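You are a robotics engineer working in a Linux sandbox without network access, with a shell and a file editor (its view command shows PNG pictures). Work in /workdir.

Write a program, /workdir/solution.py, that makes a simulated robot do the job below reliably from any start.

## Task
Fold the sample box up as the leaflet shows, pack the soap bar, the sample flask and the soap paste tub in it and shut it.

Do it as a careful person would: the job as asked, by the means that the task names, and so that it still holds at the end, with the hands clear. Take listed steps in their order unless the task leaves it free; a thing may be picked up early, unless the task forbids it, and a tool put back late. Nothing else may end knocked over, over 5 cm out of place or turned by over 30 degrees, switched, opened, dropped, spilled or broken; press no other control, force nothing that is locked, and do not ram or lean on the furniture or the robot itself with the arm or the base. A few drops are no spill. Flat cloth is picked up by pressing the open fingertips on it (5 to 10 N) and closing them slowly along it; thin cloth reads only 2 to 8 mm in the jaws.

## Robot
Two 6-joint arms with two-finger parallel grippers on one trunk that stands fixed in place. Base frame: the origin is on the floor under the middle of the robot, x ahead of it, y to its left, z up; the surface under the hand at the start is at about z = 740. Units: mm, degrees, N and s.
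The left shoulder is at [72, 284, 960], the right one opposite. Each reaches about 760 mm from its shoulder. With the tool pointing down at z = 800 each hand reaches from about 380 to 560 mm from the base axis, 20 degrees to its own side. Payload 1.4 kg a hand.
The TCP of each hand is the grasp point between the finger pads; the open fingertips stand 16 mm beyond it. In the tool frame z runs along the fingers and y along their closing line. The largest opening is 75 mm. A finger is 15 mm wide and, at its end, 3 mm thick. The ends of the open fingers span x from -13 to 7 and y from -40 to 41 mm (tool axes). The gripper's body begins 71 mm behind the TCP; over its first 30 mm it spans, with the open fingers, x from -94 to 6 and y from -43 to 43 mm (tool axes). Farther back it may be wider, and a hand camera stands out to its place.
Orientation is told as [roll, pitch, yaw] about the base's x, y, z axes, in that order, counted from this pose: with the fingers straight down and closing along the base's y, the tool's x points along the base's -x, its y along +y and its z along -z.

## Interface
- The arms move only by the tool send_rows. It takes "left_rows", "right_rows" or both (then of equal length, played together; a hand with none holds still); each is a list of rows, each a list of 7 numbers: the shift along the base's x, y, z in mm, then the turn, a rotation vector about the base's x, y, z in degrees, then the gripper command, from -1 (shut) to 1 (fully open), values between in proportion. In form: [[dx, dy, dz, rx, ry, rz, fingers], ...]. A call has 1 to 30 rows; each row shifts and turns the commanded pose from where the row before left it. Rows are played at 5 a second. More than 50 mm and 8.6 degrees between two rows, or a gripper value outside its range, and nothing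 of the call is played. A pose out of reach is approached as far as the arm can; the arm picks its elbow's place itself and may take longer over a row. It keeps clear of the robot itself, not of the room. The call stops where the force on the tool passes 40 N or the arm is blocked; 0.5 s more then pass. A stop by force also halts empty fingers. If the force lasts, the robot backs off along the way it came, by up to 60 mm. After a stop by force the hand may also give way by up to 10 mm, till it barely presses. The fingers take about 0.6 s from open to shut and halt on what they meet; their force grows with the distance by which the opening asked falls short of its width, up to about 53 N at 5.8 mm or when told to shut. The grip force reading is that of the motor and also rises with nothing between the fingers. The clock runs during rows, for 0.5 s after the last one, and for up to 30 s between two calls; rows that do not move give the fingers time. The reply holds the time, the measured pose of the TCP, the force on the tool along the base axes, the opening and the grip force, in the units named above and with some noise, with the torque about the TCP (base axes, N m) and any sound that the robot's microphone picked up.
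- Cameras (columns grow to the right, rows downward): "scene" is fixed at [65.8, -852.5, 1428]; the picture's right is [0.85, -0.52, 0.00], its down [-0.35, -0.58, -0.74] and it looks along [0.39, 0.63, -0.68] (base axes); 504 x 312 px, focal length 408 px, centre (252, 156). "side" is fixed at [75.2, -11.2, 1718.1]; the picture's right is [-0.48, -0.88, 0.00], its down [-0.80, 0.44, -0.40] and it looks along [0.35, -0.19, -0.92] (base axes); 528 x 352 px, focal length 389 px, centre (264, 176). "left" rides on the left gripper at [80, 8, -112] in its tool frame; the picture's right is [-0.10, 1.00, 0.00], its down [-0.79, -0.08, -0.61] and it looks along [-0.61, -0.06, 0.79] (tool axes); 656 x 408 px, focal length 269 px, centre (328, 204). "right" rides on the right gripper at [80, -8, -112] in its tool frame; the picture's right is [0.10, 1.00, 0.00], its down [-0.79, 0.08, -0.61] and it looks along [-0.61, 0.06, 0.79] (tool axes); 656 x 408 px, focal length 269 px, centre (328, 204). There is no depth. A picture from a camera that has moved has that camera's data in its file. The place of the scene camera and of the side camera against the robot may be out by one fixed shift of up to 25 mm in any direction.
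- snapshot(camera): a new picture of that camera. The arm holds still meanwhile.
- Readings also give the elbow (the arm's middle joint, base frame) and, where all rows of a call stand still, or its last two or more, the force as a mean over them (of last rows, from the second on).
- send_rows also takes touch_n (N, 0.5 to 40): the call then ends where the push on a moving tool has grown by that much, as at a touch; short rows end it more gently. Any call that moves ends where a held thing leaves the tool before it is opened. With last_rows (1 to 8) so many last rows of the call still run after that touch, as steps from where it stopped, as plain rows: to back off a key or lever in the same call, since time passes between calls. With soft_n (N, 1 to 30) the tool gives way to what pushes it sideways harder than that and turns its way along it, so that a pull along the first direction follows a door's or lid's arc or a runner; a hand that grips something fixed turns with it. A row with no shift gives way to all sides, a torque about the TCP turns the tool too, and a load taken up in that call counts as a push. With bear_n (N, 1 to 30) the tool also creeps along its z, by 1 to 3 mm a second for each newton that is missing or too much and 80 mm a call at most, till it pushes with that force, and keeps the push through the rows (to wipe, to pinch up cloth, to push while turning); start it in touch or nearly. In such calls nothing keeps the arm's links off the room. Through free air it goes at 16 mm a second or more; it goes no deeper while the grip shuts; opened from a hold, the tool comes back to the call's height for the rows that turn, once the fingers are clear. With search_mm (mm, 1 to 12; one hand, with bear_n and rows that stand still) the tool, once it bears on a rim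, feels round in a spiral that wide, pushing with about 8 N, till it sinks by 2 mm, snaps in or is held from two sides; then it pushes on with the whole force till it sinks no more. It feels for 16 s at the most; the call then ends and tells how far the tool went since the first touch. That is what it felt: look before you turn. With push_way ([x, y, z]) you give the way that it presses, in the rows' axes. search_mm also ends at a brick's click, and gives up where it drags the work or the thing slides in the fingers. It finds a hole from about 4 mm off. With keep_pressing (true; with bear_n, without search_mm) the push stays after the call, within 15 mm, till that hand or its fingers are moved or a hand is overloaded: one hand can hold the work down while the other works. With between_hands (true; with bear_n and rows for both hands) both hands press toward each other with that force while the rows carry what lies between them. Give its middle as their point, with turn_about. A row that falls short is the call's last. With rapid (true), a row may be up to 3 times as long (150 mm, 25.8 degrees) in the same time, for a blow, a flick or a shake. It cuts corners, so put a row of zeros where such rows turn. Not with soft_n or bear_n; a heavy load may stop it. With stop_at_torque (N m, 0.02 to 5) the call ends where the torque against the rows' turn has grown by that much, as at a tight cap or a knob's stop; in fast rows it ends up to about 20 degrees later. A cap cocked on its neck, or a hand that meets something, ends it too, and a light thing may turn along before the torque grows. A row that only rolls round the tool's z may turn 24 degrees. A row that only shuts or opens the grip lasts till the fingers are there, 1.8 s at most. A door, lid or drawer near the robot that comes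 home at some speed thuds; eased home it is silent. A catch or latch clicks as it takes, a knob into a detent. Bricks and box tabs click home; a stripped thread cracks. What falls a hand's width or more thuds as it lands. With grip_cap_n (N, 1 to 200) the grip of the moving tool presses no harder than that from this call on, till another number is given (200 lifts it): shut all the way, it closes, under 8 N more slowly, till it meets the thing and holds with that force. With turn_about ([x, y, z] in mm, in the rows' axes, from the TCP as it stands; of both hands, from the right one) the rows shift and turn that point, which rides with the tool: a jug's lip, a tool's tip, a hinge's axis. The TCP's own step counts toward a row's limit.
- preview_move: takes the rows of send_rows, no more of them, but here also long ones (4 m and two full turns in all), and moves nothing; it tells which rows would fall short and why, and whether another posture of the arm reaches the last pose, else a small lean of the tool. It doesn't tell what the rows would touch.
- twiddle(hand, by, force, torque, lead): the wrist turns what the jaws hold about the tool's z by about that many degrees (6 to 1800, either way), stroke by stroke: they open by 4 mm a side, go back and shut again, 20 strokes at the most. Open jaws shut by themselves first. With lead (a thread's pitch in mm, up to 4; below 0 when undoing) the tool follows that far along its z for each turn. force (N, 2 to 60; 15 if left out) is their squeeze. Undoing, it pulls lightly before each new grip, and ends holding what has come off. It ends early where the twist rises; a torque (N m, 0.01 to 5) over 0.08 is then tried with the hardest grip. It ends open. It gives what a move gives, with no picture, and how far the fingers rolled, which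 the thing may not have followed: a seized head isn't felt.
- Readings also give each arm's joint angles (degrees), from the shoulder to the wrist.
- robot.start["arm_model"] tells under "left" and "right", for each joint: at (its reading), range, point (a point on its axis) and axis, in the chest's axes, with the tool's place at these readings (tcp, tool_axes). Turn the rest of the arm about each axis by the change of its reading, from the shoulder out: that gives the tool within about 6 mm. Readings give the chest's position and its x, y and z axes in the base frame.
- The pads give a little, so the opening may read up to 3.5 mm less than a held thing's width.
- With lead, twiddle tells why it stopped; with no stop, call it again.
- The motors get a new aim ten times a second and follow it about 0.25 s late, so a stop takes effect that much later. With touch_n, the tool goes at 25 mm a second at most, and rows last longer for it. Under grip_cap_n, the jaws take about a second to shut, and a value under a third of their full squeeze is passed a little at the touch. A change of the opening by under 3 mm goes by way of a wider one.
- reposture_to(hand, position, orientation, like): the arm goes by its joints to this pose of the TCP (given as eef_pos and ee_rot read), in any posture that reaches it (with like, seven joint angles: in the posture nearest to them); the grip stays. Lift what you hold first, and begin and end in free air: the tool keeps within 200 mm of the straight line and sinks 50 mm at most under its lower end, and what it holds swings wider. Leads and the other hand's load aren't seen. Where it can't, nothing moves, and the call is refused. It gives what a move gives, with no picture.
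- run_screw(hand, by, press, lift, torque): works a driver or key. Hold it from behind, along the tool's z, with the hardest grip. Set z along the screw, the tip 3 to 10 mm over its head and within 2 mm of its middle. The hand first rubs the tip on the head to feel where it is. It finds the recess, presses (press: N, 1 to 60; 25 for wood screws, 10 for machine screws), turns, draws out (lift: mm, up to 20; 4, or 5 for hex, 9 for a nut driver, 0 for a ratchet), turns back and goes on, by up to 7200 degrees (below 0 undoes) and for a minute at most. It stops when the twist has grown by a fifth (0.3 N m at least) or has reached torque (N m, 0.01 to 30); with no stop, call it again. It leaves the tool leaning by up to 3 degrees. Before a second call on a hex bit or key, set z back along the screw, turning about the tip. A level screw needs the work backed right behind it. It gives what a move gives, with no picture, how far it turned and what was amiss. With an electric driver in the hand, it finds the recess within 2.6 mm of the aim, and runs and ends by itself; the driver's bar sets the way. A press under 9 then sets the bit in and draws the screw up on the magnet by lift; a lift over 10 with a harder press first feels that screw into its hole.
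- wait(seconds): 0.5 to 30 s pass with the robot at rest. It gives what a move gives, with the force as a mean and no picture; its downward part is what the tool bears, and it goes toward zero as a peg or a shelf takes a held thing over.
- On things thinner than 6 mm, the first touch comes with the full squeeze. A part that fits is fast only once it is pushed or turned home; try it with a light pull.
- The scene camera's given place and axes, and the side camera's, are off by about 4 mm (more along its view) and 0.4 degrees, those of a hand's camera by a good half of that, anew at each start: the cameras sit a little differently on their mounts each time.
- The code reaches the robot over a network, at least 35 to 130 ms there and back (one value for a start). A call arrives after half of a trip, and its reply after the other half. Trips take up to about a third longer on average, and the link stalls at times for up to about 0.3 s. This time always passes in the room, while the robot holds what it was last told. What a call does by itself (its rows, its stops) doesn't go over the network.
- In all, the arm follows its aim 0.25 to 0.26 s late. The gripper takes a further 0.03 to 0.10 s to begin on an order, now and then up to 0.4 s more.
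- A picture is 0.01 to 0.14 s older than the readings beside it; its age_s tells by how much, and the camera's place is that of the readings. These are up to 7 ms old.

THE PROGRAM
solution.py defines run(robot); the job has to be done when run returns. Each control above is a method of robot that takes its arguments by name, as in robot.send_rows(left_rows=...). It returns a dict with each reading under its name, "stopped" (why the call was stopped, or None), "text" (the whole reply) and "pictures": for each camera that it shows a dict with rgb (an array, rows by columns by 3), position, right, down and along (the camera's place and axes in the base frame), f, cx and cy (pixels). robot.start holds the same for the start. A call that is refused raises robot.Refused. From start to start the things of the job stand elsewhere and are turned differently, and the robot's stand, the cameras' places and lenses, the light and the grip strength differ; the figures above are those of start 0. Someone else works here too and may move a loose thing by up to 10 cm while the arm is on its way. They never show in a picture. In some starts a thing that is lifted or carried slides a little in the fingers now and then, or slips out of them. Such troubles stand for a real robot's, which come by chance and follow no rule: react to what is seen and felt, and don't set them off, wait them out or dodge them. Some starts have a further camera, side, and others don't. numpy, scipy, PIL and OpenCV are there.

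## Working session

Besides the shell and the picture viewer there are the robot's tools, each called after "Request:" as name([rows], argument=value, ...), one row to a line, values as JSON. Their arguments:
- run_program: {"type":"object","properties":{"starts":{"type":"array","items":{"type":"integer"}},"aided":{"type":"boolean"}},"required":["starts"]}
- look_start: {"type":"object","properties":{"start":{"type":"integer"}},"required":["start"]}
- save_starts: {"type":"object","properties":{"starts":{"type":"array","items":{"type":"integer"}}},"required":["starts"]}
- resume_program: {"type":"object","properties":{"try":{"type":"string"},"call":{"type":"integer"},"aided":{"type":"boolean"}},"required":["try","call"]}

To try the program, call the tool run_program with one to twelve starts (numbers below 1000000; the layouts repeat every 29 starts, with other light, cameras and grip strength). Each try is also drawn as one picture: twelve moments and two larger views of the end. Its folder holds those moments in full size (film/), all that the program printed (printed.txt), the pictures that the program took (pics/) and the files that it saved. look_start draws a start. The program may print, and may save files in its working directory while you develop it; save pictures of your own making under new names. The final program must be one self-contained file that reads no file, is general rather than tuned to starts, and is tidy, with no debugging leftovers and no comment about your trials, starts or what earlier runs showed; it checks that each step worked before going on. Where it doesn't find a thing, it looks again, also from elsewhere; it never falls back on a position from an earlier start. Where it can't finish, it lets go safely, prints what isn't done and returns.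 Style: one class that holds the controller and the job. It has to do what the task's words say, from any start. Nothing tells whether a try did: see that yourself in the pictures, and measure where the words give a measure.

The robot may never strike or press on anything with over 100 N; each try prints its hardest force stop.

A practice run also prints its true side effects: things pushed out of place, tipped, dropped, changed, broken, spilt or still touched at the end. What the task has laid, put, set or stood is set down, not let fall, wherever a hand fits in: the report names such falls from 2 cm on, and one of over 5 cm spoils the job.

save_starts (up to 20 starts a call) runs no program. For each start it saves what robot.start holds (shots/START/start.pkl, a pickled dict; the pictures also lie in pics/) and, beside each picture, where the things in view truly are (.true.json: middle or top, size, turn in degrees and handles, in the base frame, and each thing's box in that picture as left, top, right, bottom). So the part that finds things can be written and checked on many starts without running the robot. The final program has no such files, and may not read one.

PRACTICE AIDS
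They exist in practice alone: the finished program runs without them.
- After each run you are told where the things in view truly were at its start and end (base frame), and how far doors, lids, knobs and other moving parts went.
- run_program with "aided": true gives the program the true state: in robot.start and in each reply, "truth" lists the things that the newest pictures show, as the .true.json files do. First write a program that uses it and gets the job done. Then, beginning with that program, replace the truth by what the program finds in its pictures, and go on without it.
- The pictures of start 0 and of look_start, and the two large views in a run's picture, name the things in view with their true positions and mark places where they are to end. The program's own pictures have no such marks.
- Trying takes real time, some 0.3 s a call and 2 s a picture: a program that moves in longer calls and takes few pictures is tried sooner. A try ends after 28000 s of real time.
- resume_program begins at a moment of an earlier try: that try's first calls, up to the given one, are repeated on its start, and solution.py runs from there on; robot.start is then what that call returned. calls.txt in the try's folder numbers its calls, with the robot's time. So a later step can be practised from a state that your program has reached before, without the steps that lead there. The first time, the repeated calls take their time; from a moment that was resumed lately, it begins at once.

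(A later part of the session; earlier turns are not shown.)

Request:
run_program(starts=[48,54,31,52,30,32,33,47,37,68,41,35], aided=true)

```text
start 48: the program ran to its end; ended at 2240 s after 853 calls; force stops 0; side effects: none; picture: runs/087_start48/film.png
truly, at the start (base frame, mm): sample box middle [384.0, 181.0, 741.0], turned 38.0 degrees; soap bar middle [526.0, -97.0, 751.0], turned -21.0 degrees; sample box inside top [383.0, 182.0, 743.0], turned 38.0 degrees; sample flask middle [717.0, 26.0, 750.0], turned -179.0 degrees; soap paste tub middle [593.0, -3.0, 750.0], turned 114.0 degrees; sample box left front ear middle [359.0, 25.0, 741.0], turned to -0.0 degrees (shut 90.0, open 0.0); sample box back wall middle [319.0, 265.0, 741.0], turned to -0.0 degrees (shut 90.0, open 0.0); sample box left side middle [293.0, 109.0, 741.0], turned to 0.0 degrees (shut 90.0, open 0.0); sample box left back ear middle [228.0, 193.0, 741.0], turned to 0.0 degrees (shut 90.0, open 0.0); sample box front wall middle [450.0, 97.0, 741.0], turned to -0.0 degrees (shut 90.0, open 0.0); sample box right side middle [476.0, 252.0, 741.0], turned to 0.0 degrees (shut 90.0, open 0.0); sample box right back ear middle [411.0, 335.0, 741.0], turned to 0.0 degrees (shut 90.0, open 0.0); sample box wall top middle [467.0, 75.0, 741.0], turned to -0.0 degrees (shut 90.0, open 0.0); sample box lid middle [257.0, 344.0, 741.0], turned to 0.0 degrees (shut 90.0, open 0.0); sample box inner wall middle [484.0, 53.0, 741.0], turned to 0.0 degrees (shut 90.0, open 0.0); sample box left lid wing middle [171.0, 281.0, 741.0], turned to 0.0 degrees (shut 90.0, open 0.0)
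truly, at the end (base frame, mm): sample box middle [366.0, 250.0, 741.0], turned -154.0 degrees; soap bar middle [526.0, -97.0, 751.0], turned -21.0 degrees; sample box inside top [367.0, 248.0, 743.0], turned -154.0 degrees; sample flask middle [717.0, 26.0, 750.0], turned -179.0 degrees; soap paste tub middle [593.0, -3.0, 750.0], turned 114.0 degrees; sample box wall top middle [332.0, 320.0, 791.0], turned to 86.9 degrees (shut 90.0, open 0.0); sample box right front ear middle [275.0, 292.0, 766.0], turned to 89.6 degrees (shut 90.0, open 0.0); sample box front wall middle [330.0, 323.0, 766.0], turned to 89.4 degrees (shut 90.0, open 0.0); sample box inner wall middle [333.0, 317.0, 767.0], turned to 92.2 degrees (shut 90.0, open 0.0); sample box left front ear middle [388.0, 347.0, 766.0], turned to 89.6 degrees (shut 90.0, open 0.0); sample box right side middle [284.0, 209.0, 766.0], turned to 89.1 degrees (shut 90.0, open 0.0); sample box left side middle [448.0, 290.0, 766.0], turned to 89.4 degrees (shut 90.0, open 0.0); sample box right back ear middle [343.0, 150.0, 766.0], turned to 87.7 degrees (shut 90.0, open 0.0); sample box left back ear middle [458.0, 207.0, 766.0], turned to 89.2 degrees (shut 90.0, open 0.0); sample box back wall middle [412.0, 156.0, 752.0], turned to 25.1 degrees (shut 90.0, open 0.0); sample box right lid wing middle [373.0, 40.0, 812.0], turned to 94.2 degrees (shut 90.0, open 0.0)
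truly, parts that move: sample box left front ear turns from 90 (shut) to 0 (open) degrees: -0 at the start, -7.1 to 150.5 on the way, 89.6 at the end; sample box back wall turns from 90 (shut) to 0 (open) degrees: -0 at the start, -1.2 to 61.4 on the way, 25.1 at the end; sample box left side turns from 90 (shut) to 0 (open) degrees: 0 at the start, 0 to 139.6 on the way, 89.4 at the end; sample box left back ear turns from 90 (shut) to 0 (open) degrees: 0 at the start, -7.3 to 150.9 on the way, 89.2 at the end; sample box front wall turns from 90 (shut) to 0 (open) degrees: -0 at the start, -0.2 to 90.6 on the way, 89.4 at the end; sample box right side turns from 90 (shut) to 0 (open) degrees: 0 at the start, 0 to 140.1 on the way, 89.1 at the end; sample box right back ear turns from 90 (shut) to 0 (open) degrees: 0 at the start, -8.4 to 148.8 on the way, 87.7 at the end; sample box wall top turns from 90 (shut) to 0 (open) degrees: -0 at the start, -1.4 to 89.5 on the way, 86.9 at the end
Could not crease the inner wall: the card slipped out of the fingers
Could not fold the lid flap in: the card slipped out of the fingers
Could not pack the sample flask: no arm can get at it
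Could not pack the sample flask: no arm can get at it
Could not pack the sample flask: no arm can get at it
Could not pack the sample flask: no arm can get at it

start 54: the program ran to its end; ended at 862 s after 321 calls; force stops 0; side effects: none; picture: runs/087_start54/film.png
truly, at the start (base frame, mm): sample box middle [343.0, 123.0, 741.0], turned 61.0 degrees; soap bar middle [539.0, -21.0, 751.0], turned 101.0 degrees; sample box inside top [341.0, 124.0, 743.0], turned 61.0 degrees; sample flask middle [592.0, -128.0, 750.0], turned 33.0 degrees; soap paste tub middle [706.0, 205.0, 750.0], turned -121.0 degrees; sample box right back ear middle [306.0, 276.0, 741.0], turned to 0.0 degrees (shut 90.0, open 0.0); sample box right side middle [398.0, 225.0, 741.0], turned to 0.0 degrees (shut 90.0, open 0.0); sample box back wall middle [250.0, 174.0, 741.0], turned to -0.0 degrees (shut 90.0, open 0.0); sample box right lid wing middle [209.0, 317.0, 741.0], turned to 0.0 degrees (shut 90.0, open 0.0); sample box lid middle [161.0, 222.0, 741.0], turned to -0.0 degrees (shut 90.0, open 0.0); box folding leaflet middle [509.0, 385.0, 873.0], turned -45.0 degrees; sample box left side middle [287.0, 21.0, 741.0], turned to 0.0 degrees (shut 90.0, open 0.0); sample box right front ear middle [493.0, 173.0, 741.0], turned to -0.0 degrees (shut 90.0, open 0.0); sample box left front ear middle [382.0, -30.0, 741.0], turned to -0.0 degrees (shut 90.0, open 0.0); sample box front wall middle [436.0, 72.0, 741.0], turned to -0.0 degrees (shut 90.0, open 0.0); sample box left back ear middle [194.0, 72.0, 741.0], turned to 0.0 degrees (shut 90.0, open 0.0)
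truly, at the end (base frame, mm): sample box middle [402.0, 113.0, 741.0], turned 66.0 degrees; soap bar middle [451.0, -88.0, 751.0], turned -178.0 degrees; sample box inside top [401.0, 113.0, 743.0], turned 66.0 degrees; sample flask middle [592.0, -128.0, 750.0], turned 33.0 degrees; soap paste tub middle [706.0, 205.0, 750.0], turned -121.0 degrees; sample box right back ear middle [344.0, 242.0, 766.0], turned to -0.8 degrees (shut 90.0, open 0.0); box folding leaflet middle [509.0, 385.0, 873.0], turned -45.0 degrees; sample box right lid wing middle [252.0, 294.0, 742.0], turned to 0.1 degrees (shut 90.0, open 0.0); sample box lid middle [213.0, 196.0, 742.0], turned to -0.0 degrees (shut 90.0, open 0.0); sample box right side middle [440.0, 199.0, 766.0], turned to 82.9 degrees (shut 90.0, open 0.0); sample box back wall middle [305.0, 155.0, 742.0], turned to 0.0 degrees (shut 90.0, open 0.0); sample box lid flap middle [124.0, 234.0, 742.0], turned to 0.0 degrees (shut 90.0, open 0.0); sample box left back ear middle [285.0, 83.0, 768.0], turned to 48.6 degrees (shut 90.0, open 0.0); sample box right front ear middle [504.0, 140.0, 769.0], turned to 82.5 degrees (shut 90.0, open 0.0); sample box left lid wing middle [167.0, 100.0, 742.0], turned to 0.1 degrees (shut 90.0, open 0.0); sample box left side middle [365.0, 26.0, 766.0], turned to 83.0 degrees (shut 90.0, open 0.0)
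truly, parts that move: sample box right back ear turns from 90 (shut) to 0 (open) degrees: 0 at the start, -6.8 to 0.2 on the way, -0.8 at the end; sample box right side turns from 90 (shut) to 0 (open) degrees: 0 at the start, 0 to 139.1 on the way, 82.9 at the end; sample box back wall turns from 90 (shut) to 0 (open) degrees: -0 at the start, -0.9 to 0.2 on the way, 0 at the end; sample box right lid wing turns from 90 (shut) to 0 (open) degrees: 0 at the start, 0 to 0.1 on the way, 0.1 at the end; sample box lid turns from 90 (shut) to 0 (open) degrees: -0 at the start, -0.2 to 0.6 on the way, -0 at the end; sample box left side turns from 90 (shut) to 0 (open) degrees: 0 at the start, 0 to 138.8 on the way, 83 at the end; sample box right front ear turns from 90 (shut) to 0 (open) degrees: -0 at the start, -6.7 to 139.1 on the way, 82.5 at the end; sample box left front ear turns from 90 (shut) to 0 (open) degrees: -0 at the start, -6.2 to 150.7 on the way, 89.6 at the end
Could not fold the left back ear in: the arm was stopped on its way
Could not fold the left back ear in: the arm was stopped on its way
Could not fold the left back ear in: the arm was stopped on its way
Could not fold the left back ear in: the arm was stopped on its way

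start 31: the program ran to its end; ended at 1191 s after 411 calls; force stops 0; side effects: none; picture: runs/087_start31/film.png
truly, at the start (base frame, mm): sample box middle [228.0, 268.0, 741.0], turned 85.0 degrees; soap bar middle [538.0, 206.0, 751.0], turned 174.0 degrees; sample box inside top [227.0, 269.0, 743.0], turned 85.0 degrees; sample flask middle [524.0, 420.0, 750.0], turned 126.0 degrees; soap paste tub middle [660.0, 253.0, 750.0], turned 60.0 degrees; sample box right side middle [239.0, 384.0, 741.0], turned to 0.0 degrees (shut 90.0, open 0.0); sample box front wall middle [334.0, 259.0, 741.0], turned to -0.0 degrees (shut 90.0, open 0.0); sample box right front ear middle [346.0, 374.0, 741.0], turned to -0.0 degrees (shut 90.0, open 0.0); sample box wall top middle [362.0, 256.0, 741.0], turned to -0.0 degrees (shut 90.0, open 0.0); sample box back wall middle [122.0, 278.0, 741.0], turned to -0.0 degrees (shut 90.0, open 0.0); sample box right back ear middle [134.0, 394.0, 741.0], turned to 0.0 degrees (shut 90.0, open 0.0); sample box left front ear middle [325.0, 143.0, 741.0], turned to -0.0 degrees (shut 90.0, open 0.0); sample box inner wall middle [389.0, 254.0, 741.0], turned to -0.0 degrees (shut 90.0, open 0.0); sample box left side middle [218.0, 153.0, 741.0], turned to 0.0 degrees (shut 90.0, open 0.0); sample box left back ear middle [112.0, 163.0, 741.0], turned to 0.0 degrees (shut 90.0, open 0.0); box folding leaflet middle [254.0, 585.0, 873.0], turned 0.0 degrees
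truly, at the end (base frame, mm): sample box middle [252.0, 265.0, 741.0], turned 80.0 degrees; soap bar middle [538.0, 206.0, 751.0], turned 174.0 degrees; sample box inside top [250.0, 265.0, 743.0], turned 80.0 degrees; sample flask middle [524.0, 420.0, 750.0], turned 126.0 degrees; soap paste tub middle [660.0, 253.0, 750.0], turned 60.0 degrees; sample box right side middle [269.0, 361.0, 765.0], turned to 76.2 degrees (shut 90.0, open 0.0); sample box right front ear middle [366.0, 326.0, 770.0], turned to 37.0 degrees (shut 90.0, open 0.0); sample box right back ear middle [165.0, 379.0, 765.0], turned to -0.8 degrees (shut 90.0, open 0.0); sample box left front ear middle [318.0, 186.0, 770.0], turned to 89.6 degrees (shut 90.0, open 0.0); sample box front wall middle [357.0, 246.0, 742.0], turned to 0.3 degrees (shut 90.0, open 0.0); box folding leaflet middle [254.0, 585.0, 873.0], turned 0.0 degrees; sample box left side middle [236.0, 171.0, 766.0], turned to 82.7 degrees (shut 90.0, open 0.0); sample box wall top middle [384.0, 241.0, 742.0], turned to -0.0 degrees (shut 90.0, open 0.0); sample box back wall middle [147.0, 283.0, 742.0], turned to 0.0 degrees (shut 90.0, open 0.0); sample box inner wall middle [411.0, 237.0, 742.0], turned to -0.0 degrees (shut 90.0, open 0.0); sample box left back ear middle [132.0, 189.0, 766.0], turned to -0.8 degrees (shut 90.0, open 0.0)
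truly, parts that move: sample box right side turns from 90 (shut) to 0 (open) degrees: 0 at the start, 0 to 138.6 on the way, 76.2 at the end; sample box front wall turns from 90 (shut) to 0 (open) degrees: -0 at the start, -0 to 0.9 on the way, 0.3 at the end; sample box right front ear turns from 90 (shut) to 0 (open) degrees: -0 at the start, -6 to 65.9 on the way, 37 at the end; sample box wall top turns from 90 (shut) to 0 (open) degrees: -0 at the start, -0 to -0 on the way, -0 at the end; sample box back wall turns from 90 (shut) to 0 (open) degrees: -0 at the start, -0.7 to 0.6 on the way, 0 at the end; sample box right back ear turns from 90 (shut) to 0 (open) degrees: 0 at the start, -6.1 to 0.1 on the way, -0.8 at the end; sample box left front ear turns from 90 (shut) to 0 (open) degrees: -0 at the start, -6.1 to 150.4 on the way, 89.6 at the end; sample box inner wall turns from 90 (shut) to 0 (open) degrees: -0 at the start, -0 to -0 on the way, -0 at the end
Could not fold the right front ear in: the arm could not press there
Could not fold the right front ear in: the box is not where it was
Could not fold the right front ear in: the card is not between the fingers
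Could not fold the right front ear in: the box is not where it was

start 52: the program ran to its end; ended at 959 s after 382 calls; force stops 0; side effects: none; picture: runs/087_start52/film.png
truly, at the start (base frame, mm): sample box middle [260.0, 277.0, 741.0], turned 83.0 degrees; soap bar middle [607.0, 234.0, 751.0], turned -36.0 degrees; sample box inside top [259.0, 277.0, 743.0], turned 83.0 degrees; sample flask middle [651.0, 339.0, 750.0], turned -8.0 degrees; soap paste tub middle [580.0, 485.0, 750.0], turned -58.0 degrees; box folding leaflet middle [230.0, 583.0, 873.0], turned 1.0 degrees; sample box right side middle [275.0, 392.0, 741.0], turned to 0.0 degrees (shut 90.0, open 0.0); sample box right front ear middle [381.0, 379.0, 741.0], turned to -0.0 degrees (shut 90.0, open 0.0); sample box left side middle [246.0, 161.0, 741.0], turned to 0.0 degrees (shut 90.0, open 0.0); sample box left front ear middle [353.0, 148.0, 741.0], turned to -0.0 degrees (shut 90.0, open 0.0); sample box right back ear middle [170.0, 405.0, 741.0], turned to 0.0 degrees (shut 90.0, open 0.0); sample box front wall middle [366.0, 264.0, 741.0], turned to -0.0 degrees (shut 90.0, open 0.0); sample box left back ear middle [141.0, 174.0, 741.0], turned to 0.0 degrees (shut 90.0, open 0.0); sample box wall top middle [394.0, 260.0, 741.0], turned to -0.0 degrees (shut 90.0, open 0.0); sample box inner wall middle [421.0, 257.0, 741.0], turned to 0.0 degrees (shut 90.0, open 0.0); sample box back wall middle [155.0, 290.0, 741.0], turned to -0.0 degrees (shut 90.0, open 0.0)
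truly, at the end (base frame, mm): sample box middle [310.0, 296.0, 741.0], turned 76.0 degrees; soap bar middle [607.0, 234.0, 751.0], turned -36.0 degrees; sample box inside top [308.0, 297.0, 743.0], turned 76.0 degrees; sample flask middle [651.0, 339.0, 750.0], turned -8.0 degrees; soap paste tub middle [580.0, 485.0, 750.0], turned -58.0 degrees; sample box right side middle [333.0, 390.0, 766.0], turned to 79.2 degrees (shut 90.0, open 0.0); sample box right back ear middle [231.0, 415.0, 765.0], turned to -0.8 degrees (shut 90.0, open 0.0); sample box right front ear middle [408.0, 342.0, 771.0], turned to 79.1 degrees (shut 90.0, open 0.0); sample box left front ear middle [370.0, 212.0, 771.0], turned to 89.6 degrees (shut 90.0, open 0.0); sample box left side middle [287.0, 203.0, 766.0], turned to 78.7 degrees (shut 90.0, open 0.0); sample box back wall middle [207.0, 322.0, 742.0], turned to 0.1 degrees (shut 90.0, open 0.0); sample box left back ear middle [184.0, 228.0, 765.0], turned to -0.7 degrees (shut 90.0, open 0.0); sample box front wall middle [413.0, 271.0, 742.0], turned to 0.0 degrees (shut 90.0, open 0.0); box folding leaflet middle [237.0, 604.0, 873.0], turned 0.0 degrees; sample box wall top middle [440.0, 264.0, 742.0], turned to 0.1 degrees (shut 90.0, open 0.0); sample box lid middle [109.0, 346.0, 742.0], turned to -0.1 degrees (shut 90.0, open 0.0)
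truly, parts that move: sample box right side turns from 90 (shut) to 0 (open) degrees: 0 at the start, 0 to 139.8 on the way, 79.2 at the end; sample box right front ear turns from 90 (shut) to 0 (open) degrees: -0 at the start, -7.7 to 133.9 on the way, 79.1 at the end; sample box left side turns from 90 (shut) to 0 (open) degrees: 0 at the start, 0 to 138.6 on the way, 78.7 at the end; sample box left front ear turns from 90 (shut) to 0 (open) degrees: -0 at the start, -5.9 to 151 on the way, 89.6 at the end; sample box right back ear turns from 90 (shut) to 0 (open) degrees: 0 at the start, -7.9 to 0 on the way, -0.8 at the end; sample box front wall turns from 90 (shut) to 0 (open) degrees: -0 at the start, -0 to 1.3 on the way, 0 at the end; sample box left back ear turns from 90 (shut) to 0 (open) degrees: 0 at the start, -6 to 0.1 on the way, -0.7 at the end; sample box wall top turns from 90 (shut) to 0 (open) degrees: -0 at the start, -0 to 0.1 on the way, 0.1 at the end
Could not fold the right front ear in: the arm could not press there

start 30: the program ran to its end; ended at 2092 s after 834 calls; force stops 0; side effects: soap bar was let fall 3 cm into its place; picture: runs/087_start30/film.png
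truly, at the start (base frame, mm): sample box middle [328.0, 129.0, 741.0], turned 52.0 degrees; soap bar middle [562.0, -18.0, 751.0], turned -15.0 degrees; sample box inside top [327.0, 130.0, 743.0], turned 52.0 degrees; sample flask middle [517.0, -173.0, 750.0], turned 105.0 degrees; soap paste tub middle [625.0, 111.0, 750.0], turned 176.0 degrees; sample box right back ear middle [316.0, 286.0, 741.0], turned to 0.0 degrees (shut 90.0, open 0.0); sample box right side middle [400.0, 221.0, 741.0], turned to 0.0 degrees (shut 90.0, open 0.0); sample box back wall middle [244.0, 194.0, 741.0], turned to -0.0 degrees (shut 90.0, open 0.0); box folding leaflet middle [470.0, 357.0, 873.0], turned -45.0 degrees; sample box left front ear middle [342.0, -28.0, 741.0], turned to -0.0 degrees (shut 90.0, open 0.0); sample box right lid wing middle [227.0, 342.0, 741.0], turned to 0.0 degrees (shut 90.0, open 0.0); sample box left side middle [257.0, 37.0, 741.0], turned to 0.0 degrees (shut 90.0, open 0.0); sample box right front ear middle [484.0, 155.0, 741.0], turned to -0.0 degrees (shut 90.0, open 0.0); sample box lid middle [165.0, 256.0, 741.0], turned to 0.0 degrees (shut 90.0, open 0.0); sample box front wall middle [412.0, 64.0, 741.0], turned to -0.0 degrees (shut 90.0, open 0.0); sample box left back ear middle [174.0, 102.0, 741.0], turned to 0.0 degrees (shut 90.0, open 0.0)
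truly, at the end (base frame, mm): sample box middle [318.0, -14.0, 741.0], turned 5.0 degrees; soap bar middle [470.0, -78.0, 751.0], turned 76.0 degrees; sample box inside top [318.0, -12.0, 743.0], turned 5.0 degrees; sample flask middle [316.0, 26.0, 753.0], turned 5.0 degrees; soap paste tub middle [625.0, 111.0, 750.0], turned 176.0 degrees; sample box lid flap middle [297.0, 254.0, 843.0], turned to 60.4 degrees (shut 90.0, open 0.0); box folding leaflet middle [470.0, 357.0, 873.0], turned -45.0 degrees; sample box left lid wing middle [218.0, 170.0, 811.0], turned to 97.0 degrees (shut 90.0, open 0.0); sample box lid middle [302.0, 182.0, 793.0], turned to -0.7 degrees (shut 90.0, open 0.0); sample box right lid wing middle [387.0, 184.0, 811.0], turned to 96.2 degrees (shut 90.0, open 0.0); sample box wall top middle [324.0, -92.0, 791.0], turned to 84.2 degrees (shut 90.0, open 0.0); sample box left front ear middle [262.0, -97.0, 767.0], turned to 89.6 degrees (shut 90.0, open 0.0); sample box front wall middle [325.0, -96.0, 766.0], turned to 89.4 degrees (shut 90.0, open 0.0); sample box inner wall middle [324.0, -88.0, 767.0], turned to 94.9 degrees (shut 90.0, open 0.0); sample box right front ear middle [387.0, -87.0, 766.0], turned to 89.6 degrees (shut 90.0, open 0.0); sample box back wall middle [310.0, 90.0, 752.0], turned to 24.4 degrees (shut 90.0, open 0.0)
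truly, parts that move: sample box right back ear turns from 90 (shut) to 0 (open) degrees: 0 at the start, -7.2 to 149.8 on the way, 87.3 at the end; sample box right side turns from 90 (shut) to 0 (open) degrees: 0 at the start, 0 to 139.5 on the way, 89.1 at the end; sample box back wall turns from 90 (shut) to 0 (open) degrees: -0 at the start, -1.8 to 61.2 on the way, 24.4 at the end; sample box left front ear turns from 90 (shut) to 0 (open) degrees: -0 at the start, -6.7 to 151 on the way, 89.6 at the end; sample box right lid wing turns from 90 (shut) to 0 (open) degrees: 0 at the start, 0 to 160.4 on the way, 96.2 at the end; sample box left side turns from 90 (shut) to 0 (open) degrees: 0 at the start, 0 to 139.3 on the way, 89 at the end; sample box right front ear turns from 90 (shut) to 0 (open) degrees: -0 at the start, -7 to 145.1 on the way, 89.6 at the end; sample box lid turns from 90 (shut) to 0 (open) degrees: 0 at the start, -0.7 to 5.7 on the way, -0.7 at the end
Could not fold the left lid wing in: it is not where it was
Could not pack the soap bar: it is not where it was
Could not pack the soap bar: it is not where it was

start 32: the program ran to its end; ended at 1468 s after 570 calls; force stops 0; side effects: none; picture: runs/087_start32/film.png
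truly, at the start (base frame, mm): sample box middle [432.0, 201.0, 741.0], turned 22.0 degrees; soap bar middle [463.0, -67.0, 751.0], turned 164.0 degrees; sample box inside top [432.0, 202.0, 743.0], turned 22.0 degrees; sample flask middle [383.0, -171.0, 750.0], turned -1.0 degrees; soap paste tub middle [563.0, -175.0, 750.0], turned -31.0 degrees; sample box left side middle [324.0, 158.0, 741.0], turned to 0.0 degrees (shut 90.0, open 0.0); sample box left back ear middle [285.0, 257.0, 741.0], turned to 0.0 degrees (shut 90.0, open 0.0); sample box left front ear middle [364.0, 58.0, 741.0], turned to -0.0 degrees (shut 90.0, open 0.0); sample box back wall middle [393.0, 300.0, 741.0], turned to -0.0 degrees (shut 90.0, open 0.0); sample box front wall middle [471.0, 102.0, 741.0], turned to -0.0 degrees (shut 90.0, open 0.0); sample box wall top middle [481.0, 76.0, 741.0], turned to -0.0 degrees (shut 90.0, open 0.0); sample box left lid wing middle [256.0, 358.0, 741.0], turned to 0.0 degrees (shut 90.0, open 0.0); sample box inner wall middle [491.0, 50.0, 741.0], turned to -0.0 degrees (shut 90.0, open 0.0); sample box lid middle [356.0, 394.0, 741.0], turned to -0.0 degrees (shut 90.0, open 0.0); sample box right side middle [540.0, 243.0, 741.0], turned to 0.0 degrees (shut 90.0, open 0.0); sample box right back ear middle [501.0, 342.0, 741.0], turned to 0.0 degrees (shut 90.0, open 0.0)
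truly, at the end (base frame, mm): sample box middle [394.0, 222.0, 741.0], turned -14.0 degrees; soap bar middle [463.0, -67.0, 751.0], turned 164.0 degrees; sample box inside top [394.0, 223.0, 743.0], turned -14.0 degrees; sample flask middle [383.0, -171.0, 750.0], turned -1.0 degrees; soap paste tub middle [563.0, -175.0, 750.0], turned -31.0 degrees; sample box left back ear middle [348.0, 314.0, 769.0], turned to 89.1 degrees (shut 90.0, open 0.0); sample box left side middle [302.0, 245.0, 766.0], turned to 82.5 degrees (shut 90.0, open 0.0); sample box left front ear middle [311.0, 162.0, 770.0], turned to 89.9 degrees (shut 90.0, open 0.0); sample box inner wall middle [367.0, 115.0, 808.0], turned to 55.6 degrees (shut 90.0, open 0.0); sample box left lid wing middle [343.0, 452.0, 742.0], turned to 0.1 degrees (shut 90.0, open 0.0); sample box back wall middle [420.0, 325.0, 741.0], turned to -0.0 degrees (shut 90.0, open 0.0); sample box right back ear middle [479.0, 284.0, 769.0], turned to 82.7 degrees (shut 90.0, open 0.0); refill can middle [530.0, -485.0, 823.0], turned -90.0 degrees; sample box wall top middle [365.0, 110.0, 782.0], turned to 1.3 degrees (shut 90.0, open 0.0); sample box lid middle [445.0, 422.0, 741.0], turned to 0.0 degrees (shut 90.0, open 0.0); sample box front wall middle [370.0, 127.0, 761.0], turned to 50.5 degrees (shut 90.0, open 0.0)
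truly, parts that move: sample box left side turns from 90 (shut) to 0 (open) degrees: 0 at the start, 0 to 139.6 on the way, 82.5 at the end; sample box left back ear turns from 90 (shut) to 0 (open) degrees: 0 at the start, -7.3 to 150.8 on the way, 89.1 at the end; sample box left front ear turns from 90 (shut) to 0 (open) degrees: -0 at the start, -7.1 to 150.8 on the way, 89.9 at the end; sample box back wall turns from 90 (shut) to 0 (open) degrees: -0 at the start, -0.5 to 0.5 on the way, -0 at the end; sample box front wall turns from 90 (shut) to 0 (open) degrees: -0 at the start, -0.3 to 90.6 on the way, 50.5 at the end; sample box wall top turns from 90 (shut) to 0 (open) degrees: -0 at the start, -2.1 to 11.4 on the way, 1.3 at the end; sample box left lid wing turns from 90 (shut) to 0 (open) degrees: 0 at the start, 0 to 0.1 on the way, 0.1 at the end; sample box inner wall turns from 90 (shut) to 0 (open) degrees: -0 at the start, -0 to 97.7 on the way, 55.6 at the end
Could not fold the right side up: the card slipped out of the fingers
Could not crease the inner wall: the card slipped out of the fingers
Could not roll the front wall over: the inner wall did not roll
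Could not roll the front wall over: the inner wall did not roll
Could not roll the front wall over: the inner wall did not roll
Could not roll the front wall over: the inner wall did not roll

start 33: the program ran to its end; ended at 1905 s after 754 calls; force stops 0; side effects: none; picture: runs/087_start33/film.png
truly, at the start (base frame, mm): sample box middle [429.0, -103.0, 741.0], turned -19.0 degrees; soap bar middle [389.0, -430.0, 751.0], turned -106.0 degrees; sample box inside top [429.0, -102.0, 743.0], turned -19.0 degrees; sample flask middle [642.0, -351.0, 750.0], turned -21.0 degrees; soap paste tub middle [586.0, -465.0, 750.0], turned 20.0 degrees; sample box left back ear middle [352.0, 34.0, 741.0], turned to 0.0 degrees (shut 90.0, open 0.0); sample box left side middle [319.0, -66.0, 741.0], turned to 0.0 degrees (shut 90.0, open 0.0); sample box inner wall middle [377.0, -257.0, 741.0], turned to 0.0 degrees (shut 90.0, open 0.0); sample box left lid wing middle [395.0, 130.0, 741.0], turned to 0.0 degrees (shut 90.0, open 0.0); sample box left front ear middle [285.0, -168.0, 741.0], turned to -0.0 degrees (shut 90.0, open 0.0); sample box wall top middle [386.0, -231.0, 741.0], turned to -0.0 degrees (shut 90.0, open 0.0); sample box back wall middle [462.0, -3.0, 741.0], turned to -0.0 degrees (shut 90.0, open 0.0); sample box front wall middle [395.0, -204.0, 741.0], turned to -0.0 degrees (shut 90.0, open 0.0); sample box lid middle [494.0, 93.0, 741.0], turned to 0.0 degrees (shut 90.0, open 0.0); sample box right front ear middle [505.0, -242.0, 741.0], turned to -0.0 degrees (shut 90.0, open 0.0); sample box right back ear middle [572.0, -40.0, 741.0], turned to 0.0 degrees (shut 90.0, open 0.0)
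truly, at the end (base frame, mm): sample box middle [364.0, -193.0, 741.0], turned -20.0 degrees; soap bar middle [384.0, -217.0, 754.0], turned 161.0 degrees; sample box inside top [364.0, -191.0, 743.0], turned -20.0 degrees; sample flask middle [396.0, -155.0, 753.0], turned -20.0 degrees; soap paste tub middle [316.0, -193.0, 753.0], turned 1.0 degrees; sample box wall top middle [337.0, -267.0, 791.0], turned to 82.7 degrees (shut 90.0, open 0.0); sample box front wall middle [336.0, -270.0, 766.0], turned to 89.5 degrees (shut 90.0, open 0.0); sample box inner wall middle [339.0, -263.0, 767.0], turned to 96.4 degrees (shut 90.0, open 0.0); sample box lid flap middle [340.0, -259.0, 768.0], turned to 86.3 degrees (shut 90.0, open 0.0); sample box left front ear middle [279.0, -246.0, 766.0], turned to 89.6 degrees (shut 90.0, open 0.0); sample box right front ear middle [396.0, -288.0, 766.0], turned to 89.6 degrees (shut 90.0, open 0.0); sample box lid middle [366.0, -186.0, 789.0], turned to 93.5 degrees (shut 90.0, open 0.0); sample box left lid wing middle [283.0, -160.0, 770.0], turned to 88.8 degrees (shut 90.0, open 0.0); sample box left side middle [277.0, -162.0, 766.0], turned to 89.4 degrees (shut 90.0, open 0.0); sample box right lid wing middle [446.0, -218.0, 770.0], turned to 94.1 degrees (shut 90.0, open 0.0); sample box right side middle [450.0, -224.0, 766.0], turned to 89.4 degrees (shut 90.0, open 0.0)
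truly, parts that move: sample box left back ear turns from 90 (shut) to 0 (open) degrees: 0 at the start, -7.2 to 150.1 on the way, 89.4 at the end; sample box left side turns from 90 (shut) to 0 (open) degrees: 0 at the start, 0 to 139.5 on the way, 89.4 at the end; sample box inner wall turns from 90 (shut) to 0 (open) degrees: 0 at the start, 0 to 124.4 on the way, 96.4 at the end; sample box left lid wing turns from 90 (shut) to 0 (open) degrees: 0 at the start, 0 to 152 on the way, 88.8 at the end; sample box left front ear turns from 90 (shut) to 0 (open) degrees: -0 at the start, -6.9 to 150.5 on the way, 89.6 at the end; sample box wall top turns from 90 (shut) to 0 (open) degrees: -0 at the start, -1.3 to 84.6 on the way, 82.7 at the end; sample box back wall turns from 90 (shut) to 0 (open) degrees: -0 at the start, -1.2 to 90.5 on the way, 87.5 at the end; sample box front wall turns from 90 (shut) to 0 (open) degrees: -0 at the start, -0.2 to 90.7 on the way, 89.5 at the end
Could not fold the right side up: the card slipped out of the fingers
Could not fold the left lid wing up: the card slipped out of the fingers
Could not fold the right lid wing up: the card slipped out of the fingers
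The box is folded, packed and shut.

start 47: the program ran to its end; ended at 1502 s after 556 calls; force stops 0; side effects: none; picture: runs/087_start47/film.png
truly, at the start (base frame, mm): sample box middle [424.0, 93.0, 741.0], turned 34.0 degrees; soap bar middle [553.0, -139.0, 751.0], turned -49.0 degrees; sample box inside top [423.0, 94.0, 743.0], turned 34.0 degrees; sample flask middle [683.0, -185.0, 750.0], turned 19.0 degrees; soap paste tub middle [652.0, -53.0, 750.0], turned 60.0 degrees; sample box left front ear middle [388.0, -61.0, 741.0], turned to -0.0 degrees (shut 90.0, open 0.0); sample box left back ear middle [269.0, 117.0, 741.0], turned to 0.0 degrees (shut 90.0, open 0.0); sample box left side middle [328.0, 29.0, 741.0], turned to 0.0 degrees (shut 90.0, open 0.0); sample box left lid wing middle [220.0, 209.0, 741.0], turned to 0.0 degrees (shut 90.0, open 0.0); sample box back wall middle [365.0, 181.0, 741.0], turned to -0.0 degrees (shut 90.0, open 0.0); sample box inner wall middle [514.0, -41.0, 741.0], turned to 0.0 degrees (shut 90.0, open 0.0); sample box wall top middle [499.0, -19.0, 741.0], turned to -0.0 degrees (shut 90.0, open 0.0); sample box front wall middle [483.0, 5.0, 741.0], turned to -0.0 degrees (shut 90.0, open 0.0); sample box lid middle [309.0, 265.0, 741.0], turned to 0.0 degrees (shut 90.0, open 0.0); sample box right back ear middle [462.0, 245.0, 741.0], turned to 0.0 degrees (shut 90.0, open 0.0); sample box right side middle [521.0, 157.0, 741.0], turned to 0.0 degrees (shut 90.0, open 0.0)
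truly, at the end (base frame, mm): sample box middle [386.0, 29.0, 742.0], turned 153.0 degrees; soap bar middle [553.0, -139.0, 751.0], turned -49.0 degrees; sample box inside top [385.0, 27.0, 743.0], turned 153.0 degrees; sample flask middle [683.0, -185.0, 750.0], turned 19.0 degrees; soap paste tub middle [641.0, -290.0, 750.0], turned 71.0 degrees; sample box lid flap middle [247.0, -242.0, 738.0], turned to 0.1 degrees (shut 90.0, open 0.0); sample box right front ear middle [350.0, 133.0, 778.0], turned to 93.1 degrees (shut 90.0, open 0.0); box folding leaflet middle [584.0, 322.0, 873.0], turned -45.0 degrees; sample box left lid wing middle [384.0, -207.0, 740.0], turned to 0.3 degrees (shut 90.0, open 0.0); sample box inner wall middle [420.0, 95.0, 808.0], turned to 55.7 degrees (shut 90.0, open 0.0); sample box wall top middle [430.0, 113.0, 792.0], turned to 19.0 degrees (shut 90.0, open 0.0); sample box lid middle [291.0, -156.0, 740.0], turned to -1.4 degrees (shut 90.0, open 0.0); sample box front wall middle [426.0, 107.0, 765.0], turned to 73.4 degrees (shut 90.0, open 0.0); sample box right side middle [293.0, 76.0, 762.0], turned to 57.7 degrees (shut 90.0, open 0.0); sample box right lid wing middle [196.0, -110.0, 740.0], turned to 0.2 degrees (shut 90.0, open 0.0); sample box left back ear middle [415.0, -74.0, 773.0], turned to 89.6 degrees (shut 90.0, open 0.0)
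truly, parts that move: sample box left front ear turns from 90 (shut) to 0 (open) degrees: -0 at the start, -6.6 to 158.9 on the way, 93.4 at the end; sample box left back ear turns from 90 (shut) to 0 (open) degrees: 0 at the start, -6.8 to 151.8 on the way, 89.6 at the end; sample box left side turns from 90 (shut) to 0 (open) degrees: 0 at the start, 0 to 139 on the way, 72.8 at the end; sample box left lid wing turns from 90 (shut) to 0 (open) degrees: 0 at the start, 0 to 0.3 on the way, 0.3 at the end; sample box back wall turns from 90 (shut) to 0 (open) degrees: -0 at the start, -6.2 to 2.5 on the way, 0.1 at the end; sample box inner wall turns from 90 (shut) to 0 (open) degrees: 0 at the start, 0 to 124 on the way, 55.7 at the end; sample box wall top turns from 90 (shut) to 0 (open) degrees: -0 at the start, -1 to 54.4 on the way, 19 at the end; sample box front wall turns from 90 (shut) to 0 (open) degrees: -0 at the start, -0.5 to 127.7 on the way, 73.4 at the end
Could not roll the front wall over: the inner wall did not come down
Could not roll the front wall over: the inner wall did not come down

start 37: the program ran to its end; ended at 2503 s after 970 calls; force stops 0; side effects: none; picture: runs/087_start37/film.png
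truly, at the start (base frame, mm): sample box middle [257.0, 110.0, 741.0], turned 48.0 degrees; soap bar middle [430.0, -91.0, 751.0], turned 51.0 degrees; sample box inside top [255.0, 111.0, 743.0], turned 48.0 degrees; sample flask middle [559.0, -25.0, 750.0], turned -19.0 degrees; soap paste tub middle [659.0, 131.0, 750.0], turned 115.0 degrees; sample box left front ear middle [258.0, -48.0, 741.0], turned to -0.0 degrees (shut 90.0, open 0.0); sample box inner wall middle [376.0, 2.0, 741.0], turned to -0.0 degrees (shut 90.0, open 0.0); sample box wall top middle [356.0, 20.0, 741.0], turned to -0.0 degrees (shut 90.0, open 0.0); sample box right side middle [335.0, 196.0, 741.0], turned to 0.0 degrees (shut 90.0, open 0.0); sample box front wall middle [335.0, 39.0, 741.0], turned to -0.0 degrees (shut 90.0, open 0.0); sample box right back ear middle [257.0, 267.0, 741.0], turned to 0.0 degrees (shut 90.0, open 0.0); sample box back wall middle [178.0, 182.0, 741.0], turned to -0.0 degrees (shut 90.0, open 0.0); sample box right front ear middle [414.0, 124.0, 741.0], turned to -0.0 degrees (shut 90.0, open 0.0); sample box left side middle [178.0, 24.0, 741.0], turned to -0.0 degrees (shut 90.0, open 0.0); box folding leaflet middle [476.0, 354.0, 873.0], turned -46.0 degrees; sample box left back ear middle [100.0, 96.0, 741.0], turned to 0.0 degrees (shut 90.0, open 0.0)
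truly, at the end (base frame, mm): sample box middle [329.0, -18.0, 741.0], turned 4.0 degrees; soap bar middle [365.0, -33.0, 754.0], turned 3.0 degrees; sample box inside top [329.0, -16.0, 743.0], turned 4.0 degrees; sample flask middle [325.0, 22.0, 753.0], turned 3.0 degrees; soap paste tub middle [288.0, -43.0, 753.0], turned 0.0 degrees; box folding leaflet middle [476.0, 354.0, 873.0], turned -46.0 degrees; sample box wall top middle [334.0, -96.0, 791.0], turned to 84.3 degrees (shut 90.0, open 0.0); sample box left front ear middle [272.0, -100.0, 766.0], turned to 89.6 degrees (shut 90.0, open 0.0); sample box front wall middle [334.0, -100.0, 766.0], turned to 89.4 degrees (shut 90.0, open 0.0); sample box inner wall middle [334.0, -92.0, 767.0], turned to 94.8 degrees (shut 90.0, open 0.0); sample box lid flap middle [334.0, -88.0, 767.0], turned to 86.0 degrees (shut 90.0, open 0.0); sample box right front ear middle [397.0, -92.0, 766.0], turned to 89.6 degrees (shut 90.0, open 0.0); sample box back wall middle [324.0, 65.0, 766.0], turned to 87.5 degrees (shut 90.0, open 0.0); sample box right back ear middle [388.0, 65.0, 766.0], turned to 89.4 degrees (shut 90.0, open 0.0); sample box lid middle [329.0, -11.0, 789.0], turned to 93.7 degrees (shut 90.0, open 0.0); sample box left side middle [237.0, -24.0, 766.0], turned to 89.4 degrees (shut 90.0, open 0.0)
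truly, parts that move: sample box left front ear turns from 90 (shut) to 0 (open) degrees: -0 at the start, -6.7 to 151.4 on the way, 89.6 at the end; sample box inner wall turns from 90 (shut) to 0 (open) degrees: -0 at the start, -0 to 122.7 on the way, 94.8 at the end; sample box wall top turns from 90 (shut) to 0 (open) degrees: -0 at the start, -1.3 to 86.3 on the way, 84.3 at the end; sample box right side turns from 90 (shut) to 0 (open) degrees: 0 at the start, 0 to 138.7 on the way, 89.4 at the end; sample box front wall turns from 90 (shut) to 0 (open) degrees: -0 at the start, -0.2 to 90.7 on the way, 89.4 at the end; sample box right back ear turns from 90 (shut) to 0 (open) degrees: 0 at the start, -6.3 to 149 on the way, 89.4 at the end; sample box back wall turns from 90 (shut) to 0 (open) degrees: -0 at the start, -1.5 to 90.5 on the way, 87.5 at the end; sample box right front ear turns from 90 (shut) to 0 (open) degrees: -0 at the start, -6.1 to 146.2 on the way, 89.6 at the end
The box is folded, packed and shut.

start 68: the program ran to its end; ended at 1786 s after 645 calls; force stops 0; side effects: none; picture: runs/087_start68/film.png
truly, at the start (base frame, mm): sample box middle [354.0, 189.0, 741.0], turned 29.0 degrees; soap bar middle [334.0, -96.0, 751.0], turned 89.0 degrees; sample box inside top [353.0, 190.0, 743.0], turned 29.0 degrees; sample flask middle [525.0, -117.0, 750.0], turned 30.0 degrees; soap paste tub middle [391.0, -220.0, 750.0], turned -52.0 degrees; sample box left side middle [253.0, 132.0, 741.0], turned to 0.0 degrees (shut 90.0, open 0.0); sample box left front ear middle [306.0, 38.0, 741.0], turned to -0.0 degrees (shut 90.0, open 0.0); sample box left back ear middle [201.0, 224.0, 741.0],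 turned to 0.0 degrees (shut 90.0, open 0.0); sample box back wall middle [302.0, 281.0, 741.0], turned to -0.0 degrees (shut 90.0, open 0.0); sample box front wall middle [406.0, 96.0, 741.0], turned to -0.0 degrees (shut 90.0, open 0.0); sample box inner wall middle [433.0, 48.0, 741.0], turned to -0.0 degrees (shut 90.0, open 0.0); sample box wall top middle [420.0, 72.0, 741.0], turned to -0.0 degrees (shut 90.0, open 0.0); sample box right side middle [455.0, 246.0, 741.0], turned to 0.0 degrees (shut 90.0, open 0.0); sample box left lid wing middle [159.0, 320.0, 741.0], turned to 0.0 degrees (shut 90.0, open 0.0); sample box lid middle [252.0, 369.0, 741.0], turned to -0.0 degrees (shut 90.0, open 0.0); sample box right back ear middle [403.0, 338.0, 741.0], turned to 0.0 degrees (shut 90.0, open 0.0)
truly, at the end (base frame, mm): sample box middle [338.0, 242.0, 741.0], turned -7.0 degrees; soap bar middle [334.0, -96.0, 751.0], turned 89.0 degrees; sample box inside top [339.0, 244.0, 743.0], turned -7.0 degrees; sample flask middle [525.0, -117.0, 750.0], turned 30.0 degrees; soap paste tub middle [391.0, -220.0, 750.0], turned -52.0 degrees; sample box left back ear middle [277.0, 329.0, 772.0], turned to 88.3 degrees (shut 90.0, open 0.0); refill can middle [430.0, -485.0, 823.0], turned -90.0 degrees; sample box left side middle [241.0, 253.0, 765.0], turned to 75.3 degrees (shut 90.0, open 0.0); sample box right back ear middle [417.0, 316.0, 771.0], turned to 80.5 degrees (shut 90.0, open 0.0); sample box back wall middle [351.0, 347.0, 742.0], turned to 0.0 degrees (shut 90.0, open 0.0); sample box left front ear middle [260.0, 172.0, 773.0], turned to 89.9 degrees (shut 90.0, open 0.0); sample box inner wall middle [324.0, 120.0, 809.0], turned to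 13.7 degrees (shut 90.0, open 0.0); sample box left lid wing middle [258.0, 463.0, 742.0], turned to 0.1 degrees (shut 90.0, open 0.0); sample box lid middle [363.0, 448.0, 741.0], turned to -0.0 degrees (shut 90.0, open 0.0); sample box right side middle [434.0, 230.0, 766.0], turned to 78.8 degrees (shut 90.0, open 0.0); sample box wall top middle [325.0, 130.0, 784.0], turned to 1.6 degrees (shut 90.0, open 0.0)
truly, parts that move: sample box left side turns from 90 (shut) to 0 (open) degrees: 0 at the start, 0 to 139.3 on the way, 75.3 at the end; sample box left front ear turns from 90 (shut) to 0 (open) degrees: -0 at the start, -6.7 to 150.8 on the way, 89.9 at the end; sample box left back ear turns from 90 (shut) to 0 (open) degrees: 0 at the start, -6.8 to 150.2 on the way, 88.3 at the end; sample box back wall turns from 90 (shut) to 0 (open) degrees: -0 at the start, -3 to 0.4 on the way, 0 at the end; sample box front wall turns from 90 (shut) to 0 (open) degrees: -0 at the start, -1.1 to 95.4 on the way, 53.9 at the end; sample box inner wall turns from 90 (shut) to 0 (open) degrees: -0 at the start, -1.4 to 48.5 on the way, 13.7 at the end; sample box wall top turns from 90 (shut) to 0 (open) degrees: -0 at the start, -2.8 to 11.6 on the way, 1.6 at the end; sample box right side turns from 90 (shut) to 0 (open) degrees: 0 at the start, 0 to 140.7 on the way, 78.8 at the end
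Could not roll the front wall over: the inner wall did not come down
Could not roll the front wall over: the inner wall did not roll
Could not fold the right back ear in: the box is not where it was
Could not roll the front wall over: the inner wall did not roll
Could not roll the front wall over: the inner wall did not roll

start 41: the program ran to its end; ended at 1086 s after 422 calls; force stops 1, the hardest at 40 N; side effects: none; picture: runs/087_start41/film.png
truly, at the start (base frame, mm): sample box middle [282.0, 277.0, 741.0], turned 76.0 degrees; soap bar middle [559.0, 212.0, 751.0], turned 133.0 degrees; sample box inside top [280.0, 278.0, 743.0], turned 76.0 degrees; sample flask middle [501.0, 527.0, 750.0], turned 113.0 degrees; soap paste tub middle [553.0, 344.0, 750.0], turned -155.0 degrees; sample box right side middle [310.0, 390.0, 741.0], turned to 0.0 degrees (shut 90.0, open 0.0); sample box right back ear middle [208.0, 416.0, 741.0], turned to 0.0 degrees (shut 90.0, open 0.0); sample box back wall middle [179.0, 303.0, 741.0], turned to -0.0 degrees (shut 90.0, open 0.0); sample box left side middle [254.0, 165.0, 741.0], turned to 0.0 degrees (shut 90.0, open 0.0); sample box right front ear middle [414.0, 364.0, 741.0], turned to -0.0 degrees (shut 90.0, open 0.0); sample box left front ear middle [358.0, 139.0, 741.0], turned to -0.0 degrees (shut 90.0, open 0.0); sample box front wall middle [385.0, 252.0, 741.0], turned to -0.0 degrees (shut 90.0, open 0.0); box folding leaflet middle [230.0, 584.0, 873.0], turned 2.0 degrees; sample box wall top middle [412.0, 245.0, 741.0], turned to -0.0 degrees (shut 90.0, open 0.0); sample box right lid wing middle [103.0, 431.0, 741.0], turned to 0.0 degrees (shut 90.0, open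 0.0); sample box lid middle [81.0, 328.0, 741.0], turned to 0.0 degrees (shut 90.0, open 0.0)
truly, at the end (base frame, mm): sample box middle [321.0, 316.0, 741.0], turned 89.0 degrees; soap bar middle [559.0, 212.0, 751.0], turned 133.0 degrees; sample box inside top [319.0, 316.0, 743.0], turned 89.0 degrees; sample flask middle [501.0, 527.0, 750.0], turned 113.0 degrees; soap paste tub middle [553.0, 344.0, 750.0], turned -155.0 degrees; sample box right side middle [323.0, 412.0, 766.0], turned to 80.2 degrees (shut 90.0, open 0.0); sample box right back ear middle [217.0, 415.0, 766.0], turned to -0.8 degrees (shut 90.0, open 0.0); sample box right front ear middle [406.0, 382.0, 771.0], turned to 79.4 degrees (shut 90.0, open 0.0); sample box left side middle [319.0, 222.0, 766.0], turned to 82.9 degrees (shut 90.0, open 0.0); sample box left front ear middle [398.0, 249.0, 769.0], turned to 89.2 degrees (shut 90.0, open 0.0); sample box left back ear middle [213.0, 224.0, 766.0], turned to -0.8 degrees (shut 90.0, open 0.0); sample box back wall middle [215.0, 319.0, 742.0], turned to 0.0 degrees (shut 90.0, open 0.0); sample box front wall middle [427.0, 314.0, 742.0], turned to 0.4 degrees (shut 90.0, open 0.0); box folding leaflet middle [233.0, 598.0, 873.0], turned -1.0 degrees; sample box wall top middle [455.0, 313.0, 742.0], turned to 0.2 degrees (shut 90.0, open 0.0); sample box lid middle [114.0, 321.0, 742.0], turned to -0.0 degrees (shut 90.0, open 0.0)
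truly, parts that move: sample box right side turns from 90 (shut) to 0 (open) degrees: 0 at the start, 0 to 136.6 on the way, 80.2 at the end; sample box right back ear turns from 90 (shut) to 0 (open) degrees: 0 at the start, -3.1 to 0 on the way, -0.8 at the end; sample box back wall turns from 90 (shut) to 0 (open) degrees: -0 at the start, -0.8 to 1.2 on the way, 0 at the end; sample box left side turns from 90 (shut) to 0 (open) degrees: 0 at the start, 0 to 138.8 on the way, 82.9 at the end; sample box right front ear turns from 90 (shut) to 0 (open) degrees: -0 at the start, -3 to 134 on the way, 79.4 at the end; sample box left front ear turns from 90 (shut) to 0 (open) degrees: -0 at the start, -6.3 to 150.6 on the way, 89.2 at the end; sample box front wall turns from 90 (shut) to 0 (open) degrees: -0 at the start, -0.1 to 1 on the way, 0.4 at the end; sample box wall top turns from 90 (shut) to 0 (open) degrees: -0 at the start, -0 to 0.2 on the way, 0.2 at the end
Could not fold the right side up: the card slipped out of the fingers
Could not fold the left side up: no arm can get at it
Could not fold the left side up: no arm can get at it
Could not fold the left front ear in: the arm could not press there

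start 35: the program ran to its end; ended at 1494 s after 566 calls; force stops 0; side effects: none; picture: runs/087_start35/film.png
truly, at the start (base frame, mm): sample box middle [421.0, 28.0, 741.0], turned 46.0 degrees; soap bar middle [612.0, -209.0, 751.0], turned 79.0 degrees; sample box inside top [420.0, 30.0, 743.0], turned 46.0 degrees; sample flask middle [637.0, -32.0, 750.0], turned -75.0 degrees; soap paste tub middle [725.0, -109.0, 750.0], turned 119.0 degrees; sample box back wall middle [345.0, 102.0, 741.0], turned to -0.0 degrees (shut 90.0, open 0.0); sample box lid middle [272.0, 173.0, 741.0], turned to 0.0 degrees (shut 90.0, open 0.0); sample box left back ear middle [264.0, 19.0, 741.0], turned to 0.0 degrees (shut 90.0, open 0.0); sample box left lid wing middle [196.0, 99.0, 741.0], turned to 0.0 degrees (shut 90.0, open 0.0); sample box right back ear middle [426.0, 185.0, 741.0], turned to 0.0 degrees (shut 90.0, open 0.0); sample box right lid wing middle [344.0, 251.0, 741.0], turned to 0.0 degrees (shut 90.0, open 0.0); sample box left side middle [340.0, -55.0, 741.0], turned to 0.0 degrees (shut 90.0, open 0.0); sample box lid flap middle [203.0, 240.0, 741.0], turned to 0.0 degrees (shut 90.0, open 0.0); sample box left front ear middle [417.0, -130.0, 741.0], turned to -0.0 degrees (shut 90.0, open 0.0); sample box right side middle [502.0, 112.0, 741.0], turned to 0.0 degrees (shut 90.0, open 0.0); sample box front wall middle [497.0, -46.0, 741.0], turned to -0.0 degrees (shut 90.0, open 0.0)
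truly, at the end (base frame, mm): sample box middle [366.0, 41.0, 741.0], turned 165.0 degrees; soap bar middle [612.0, -209.0, 751.0], turned 79.0 degrees; sample box inside top [366.0, 39.0, 743.0], turned 165.0 degrees; sample flask middle [392.0, 290.0, 750.0], turned -39.0 degrees; soap paste tub middle [725.0, -109.0, 750.0], turned 119.0 degrees; sample box lid flap middle [288.0, -252.0, 740.0], turned to 0.1 degrees (shut 90.0, open 0.0); sample box inner wall middle [394.0, 144.0, 806.0], turned to 64.1 degrees (shut 90.0, open 0.0); sample box wall top middle [396.0, 152.0, 782.0], turned to 1.2 degrees (shut 90.0, open 0.0); sample box right front ear middle [324.0, 135.0, 769.0], turned to 87.6 degrees (shut 90.0, open 0.0); sample box lid middle [313.0, -159.0, 741.0], turned to -0.9 degrees (shut 90.0, open 0.0); sample box left lid wing middle [415.0, -189.0, 741.0], turned to 0.4 degrees (shut 90.0, open 0.0); sample box front wall middle [391.0, 135.0, 760.0], turned to 50.1 degrees (shut 90.0, open 0.0); sample box right lid wing middle [210.0, -135.0, 741.0], turned to 0.1 degrees (shut 90.0, open 0.0); box folding leaflet middle [598.0, 297.0, 873.0], turned -44.0 degrees; sample box right side middle [275.0, 65.0, 766.0], turned to 83.4 degrees (shut 90.0, open 0.0); sample box left front ear middle [450.0, 100.0, 769.0], turned to 90.0 degrees (shut 90.0, open 0.0)
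truly, parts that move: sample box back wall turns from 90 (shut) to 0 (open) degrees: -0 at the start, -1.4 to 1.8 on the way, 0.4 at the end; sample box lid turns from 90 (shut) to 0 (open) degrees: 0 at the start, -1.4 to 1.1 on the way, -0.9 at the end; sample box left back ear turns from 90 (shut) to 0 (open) degrees: 0 at the start, -6.8 to 149.7 on the way, 88.7 at the end; sample box left lid wing turns from 90 (shut) to 0 (open) degrees: 0 at the start, 0 to 0.4 on the way, 0.4 at the end; sample box right back ear turns from 90 (shut) to 0 (open) degrees: 0 at the start, -7 to 149.7 on the way, 88.9 at the end; sample box right lid wing turns from 90 (shut) to 0 (open) degrees: 0 at the start, 0 to 0.1 on the way, 0.1 at the end; sample box left side turns from 90 (shut) to 0 (open) degrees: 0 at the start, 0 to 139.2 on the way, 83.3 at the end; sample box lid flap turns from 90 (shut) to 0 (open) degrees: 0 at the start, 0 to 0.1 on the way, 0.1 at the end
Could not roll the front wall over: the inner wall did not come down
Could not roll the front wall over: the inner wall did not roll
Could not roll the front wall over: the inner wall did not roll
Could not roll the front wall over: the inner wall did not roll
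```

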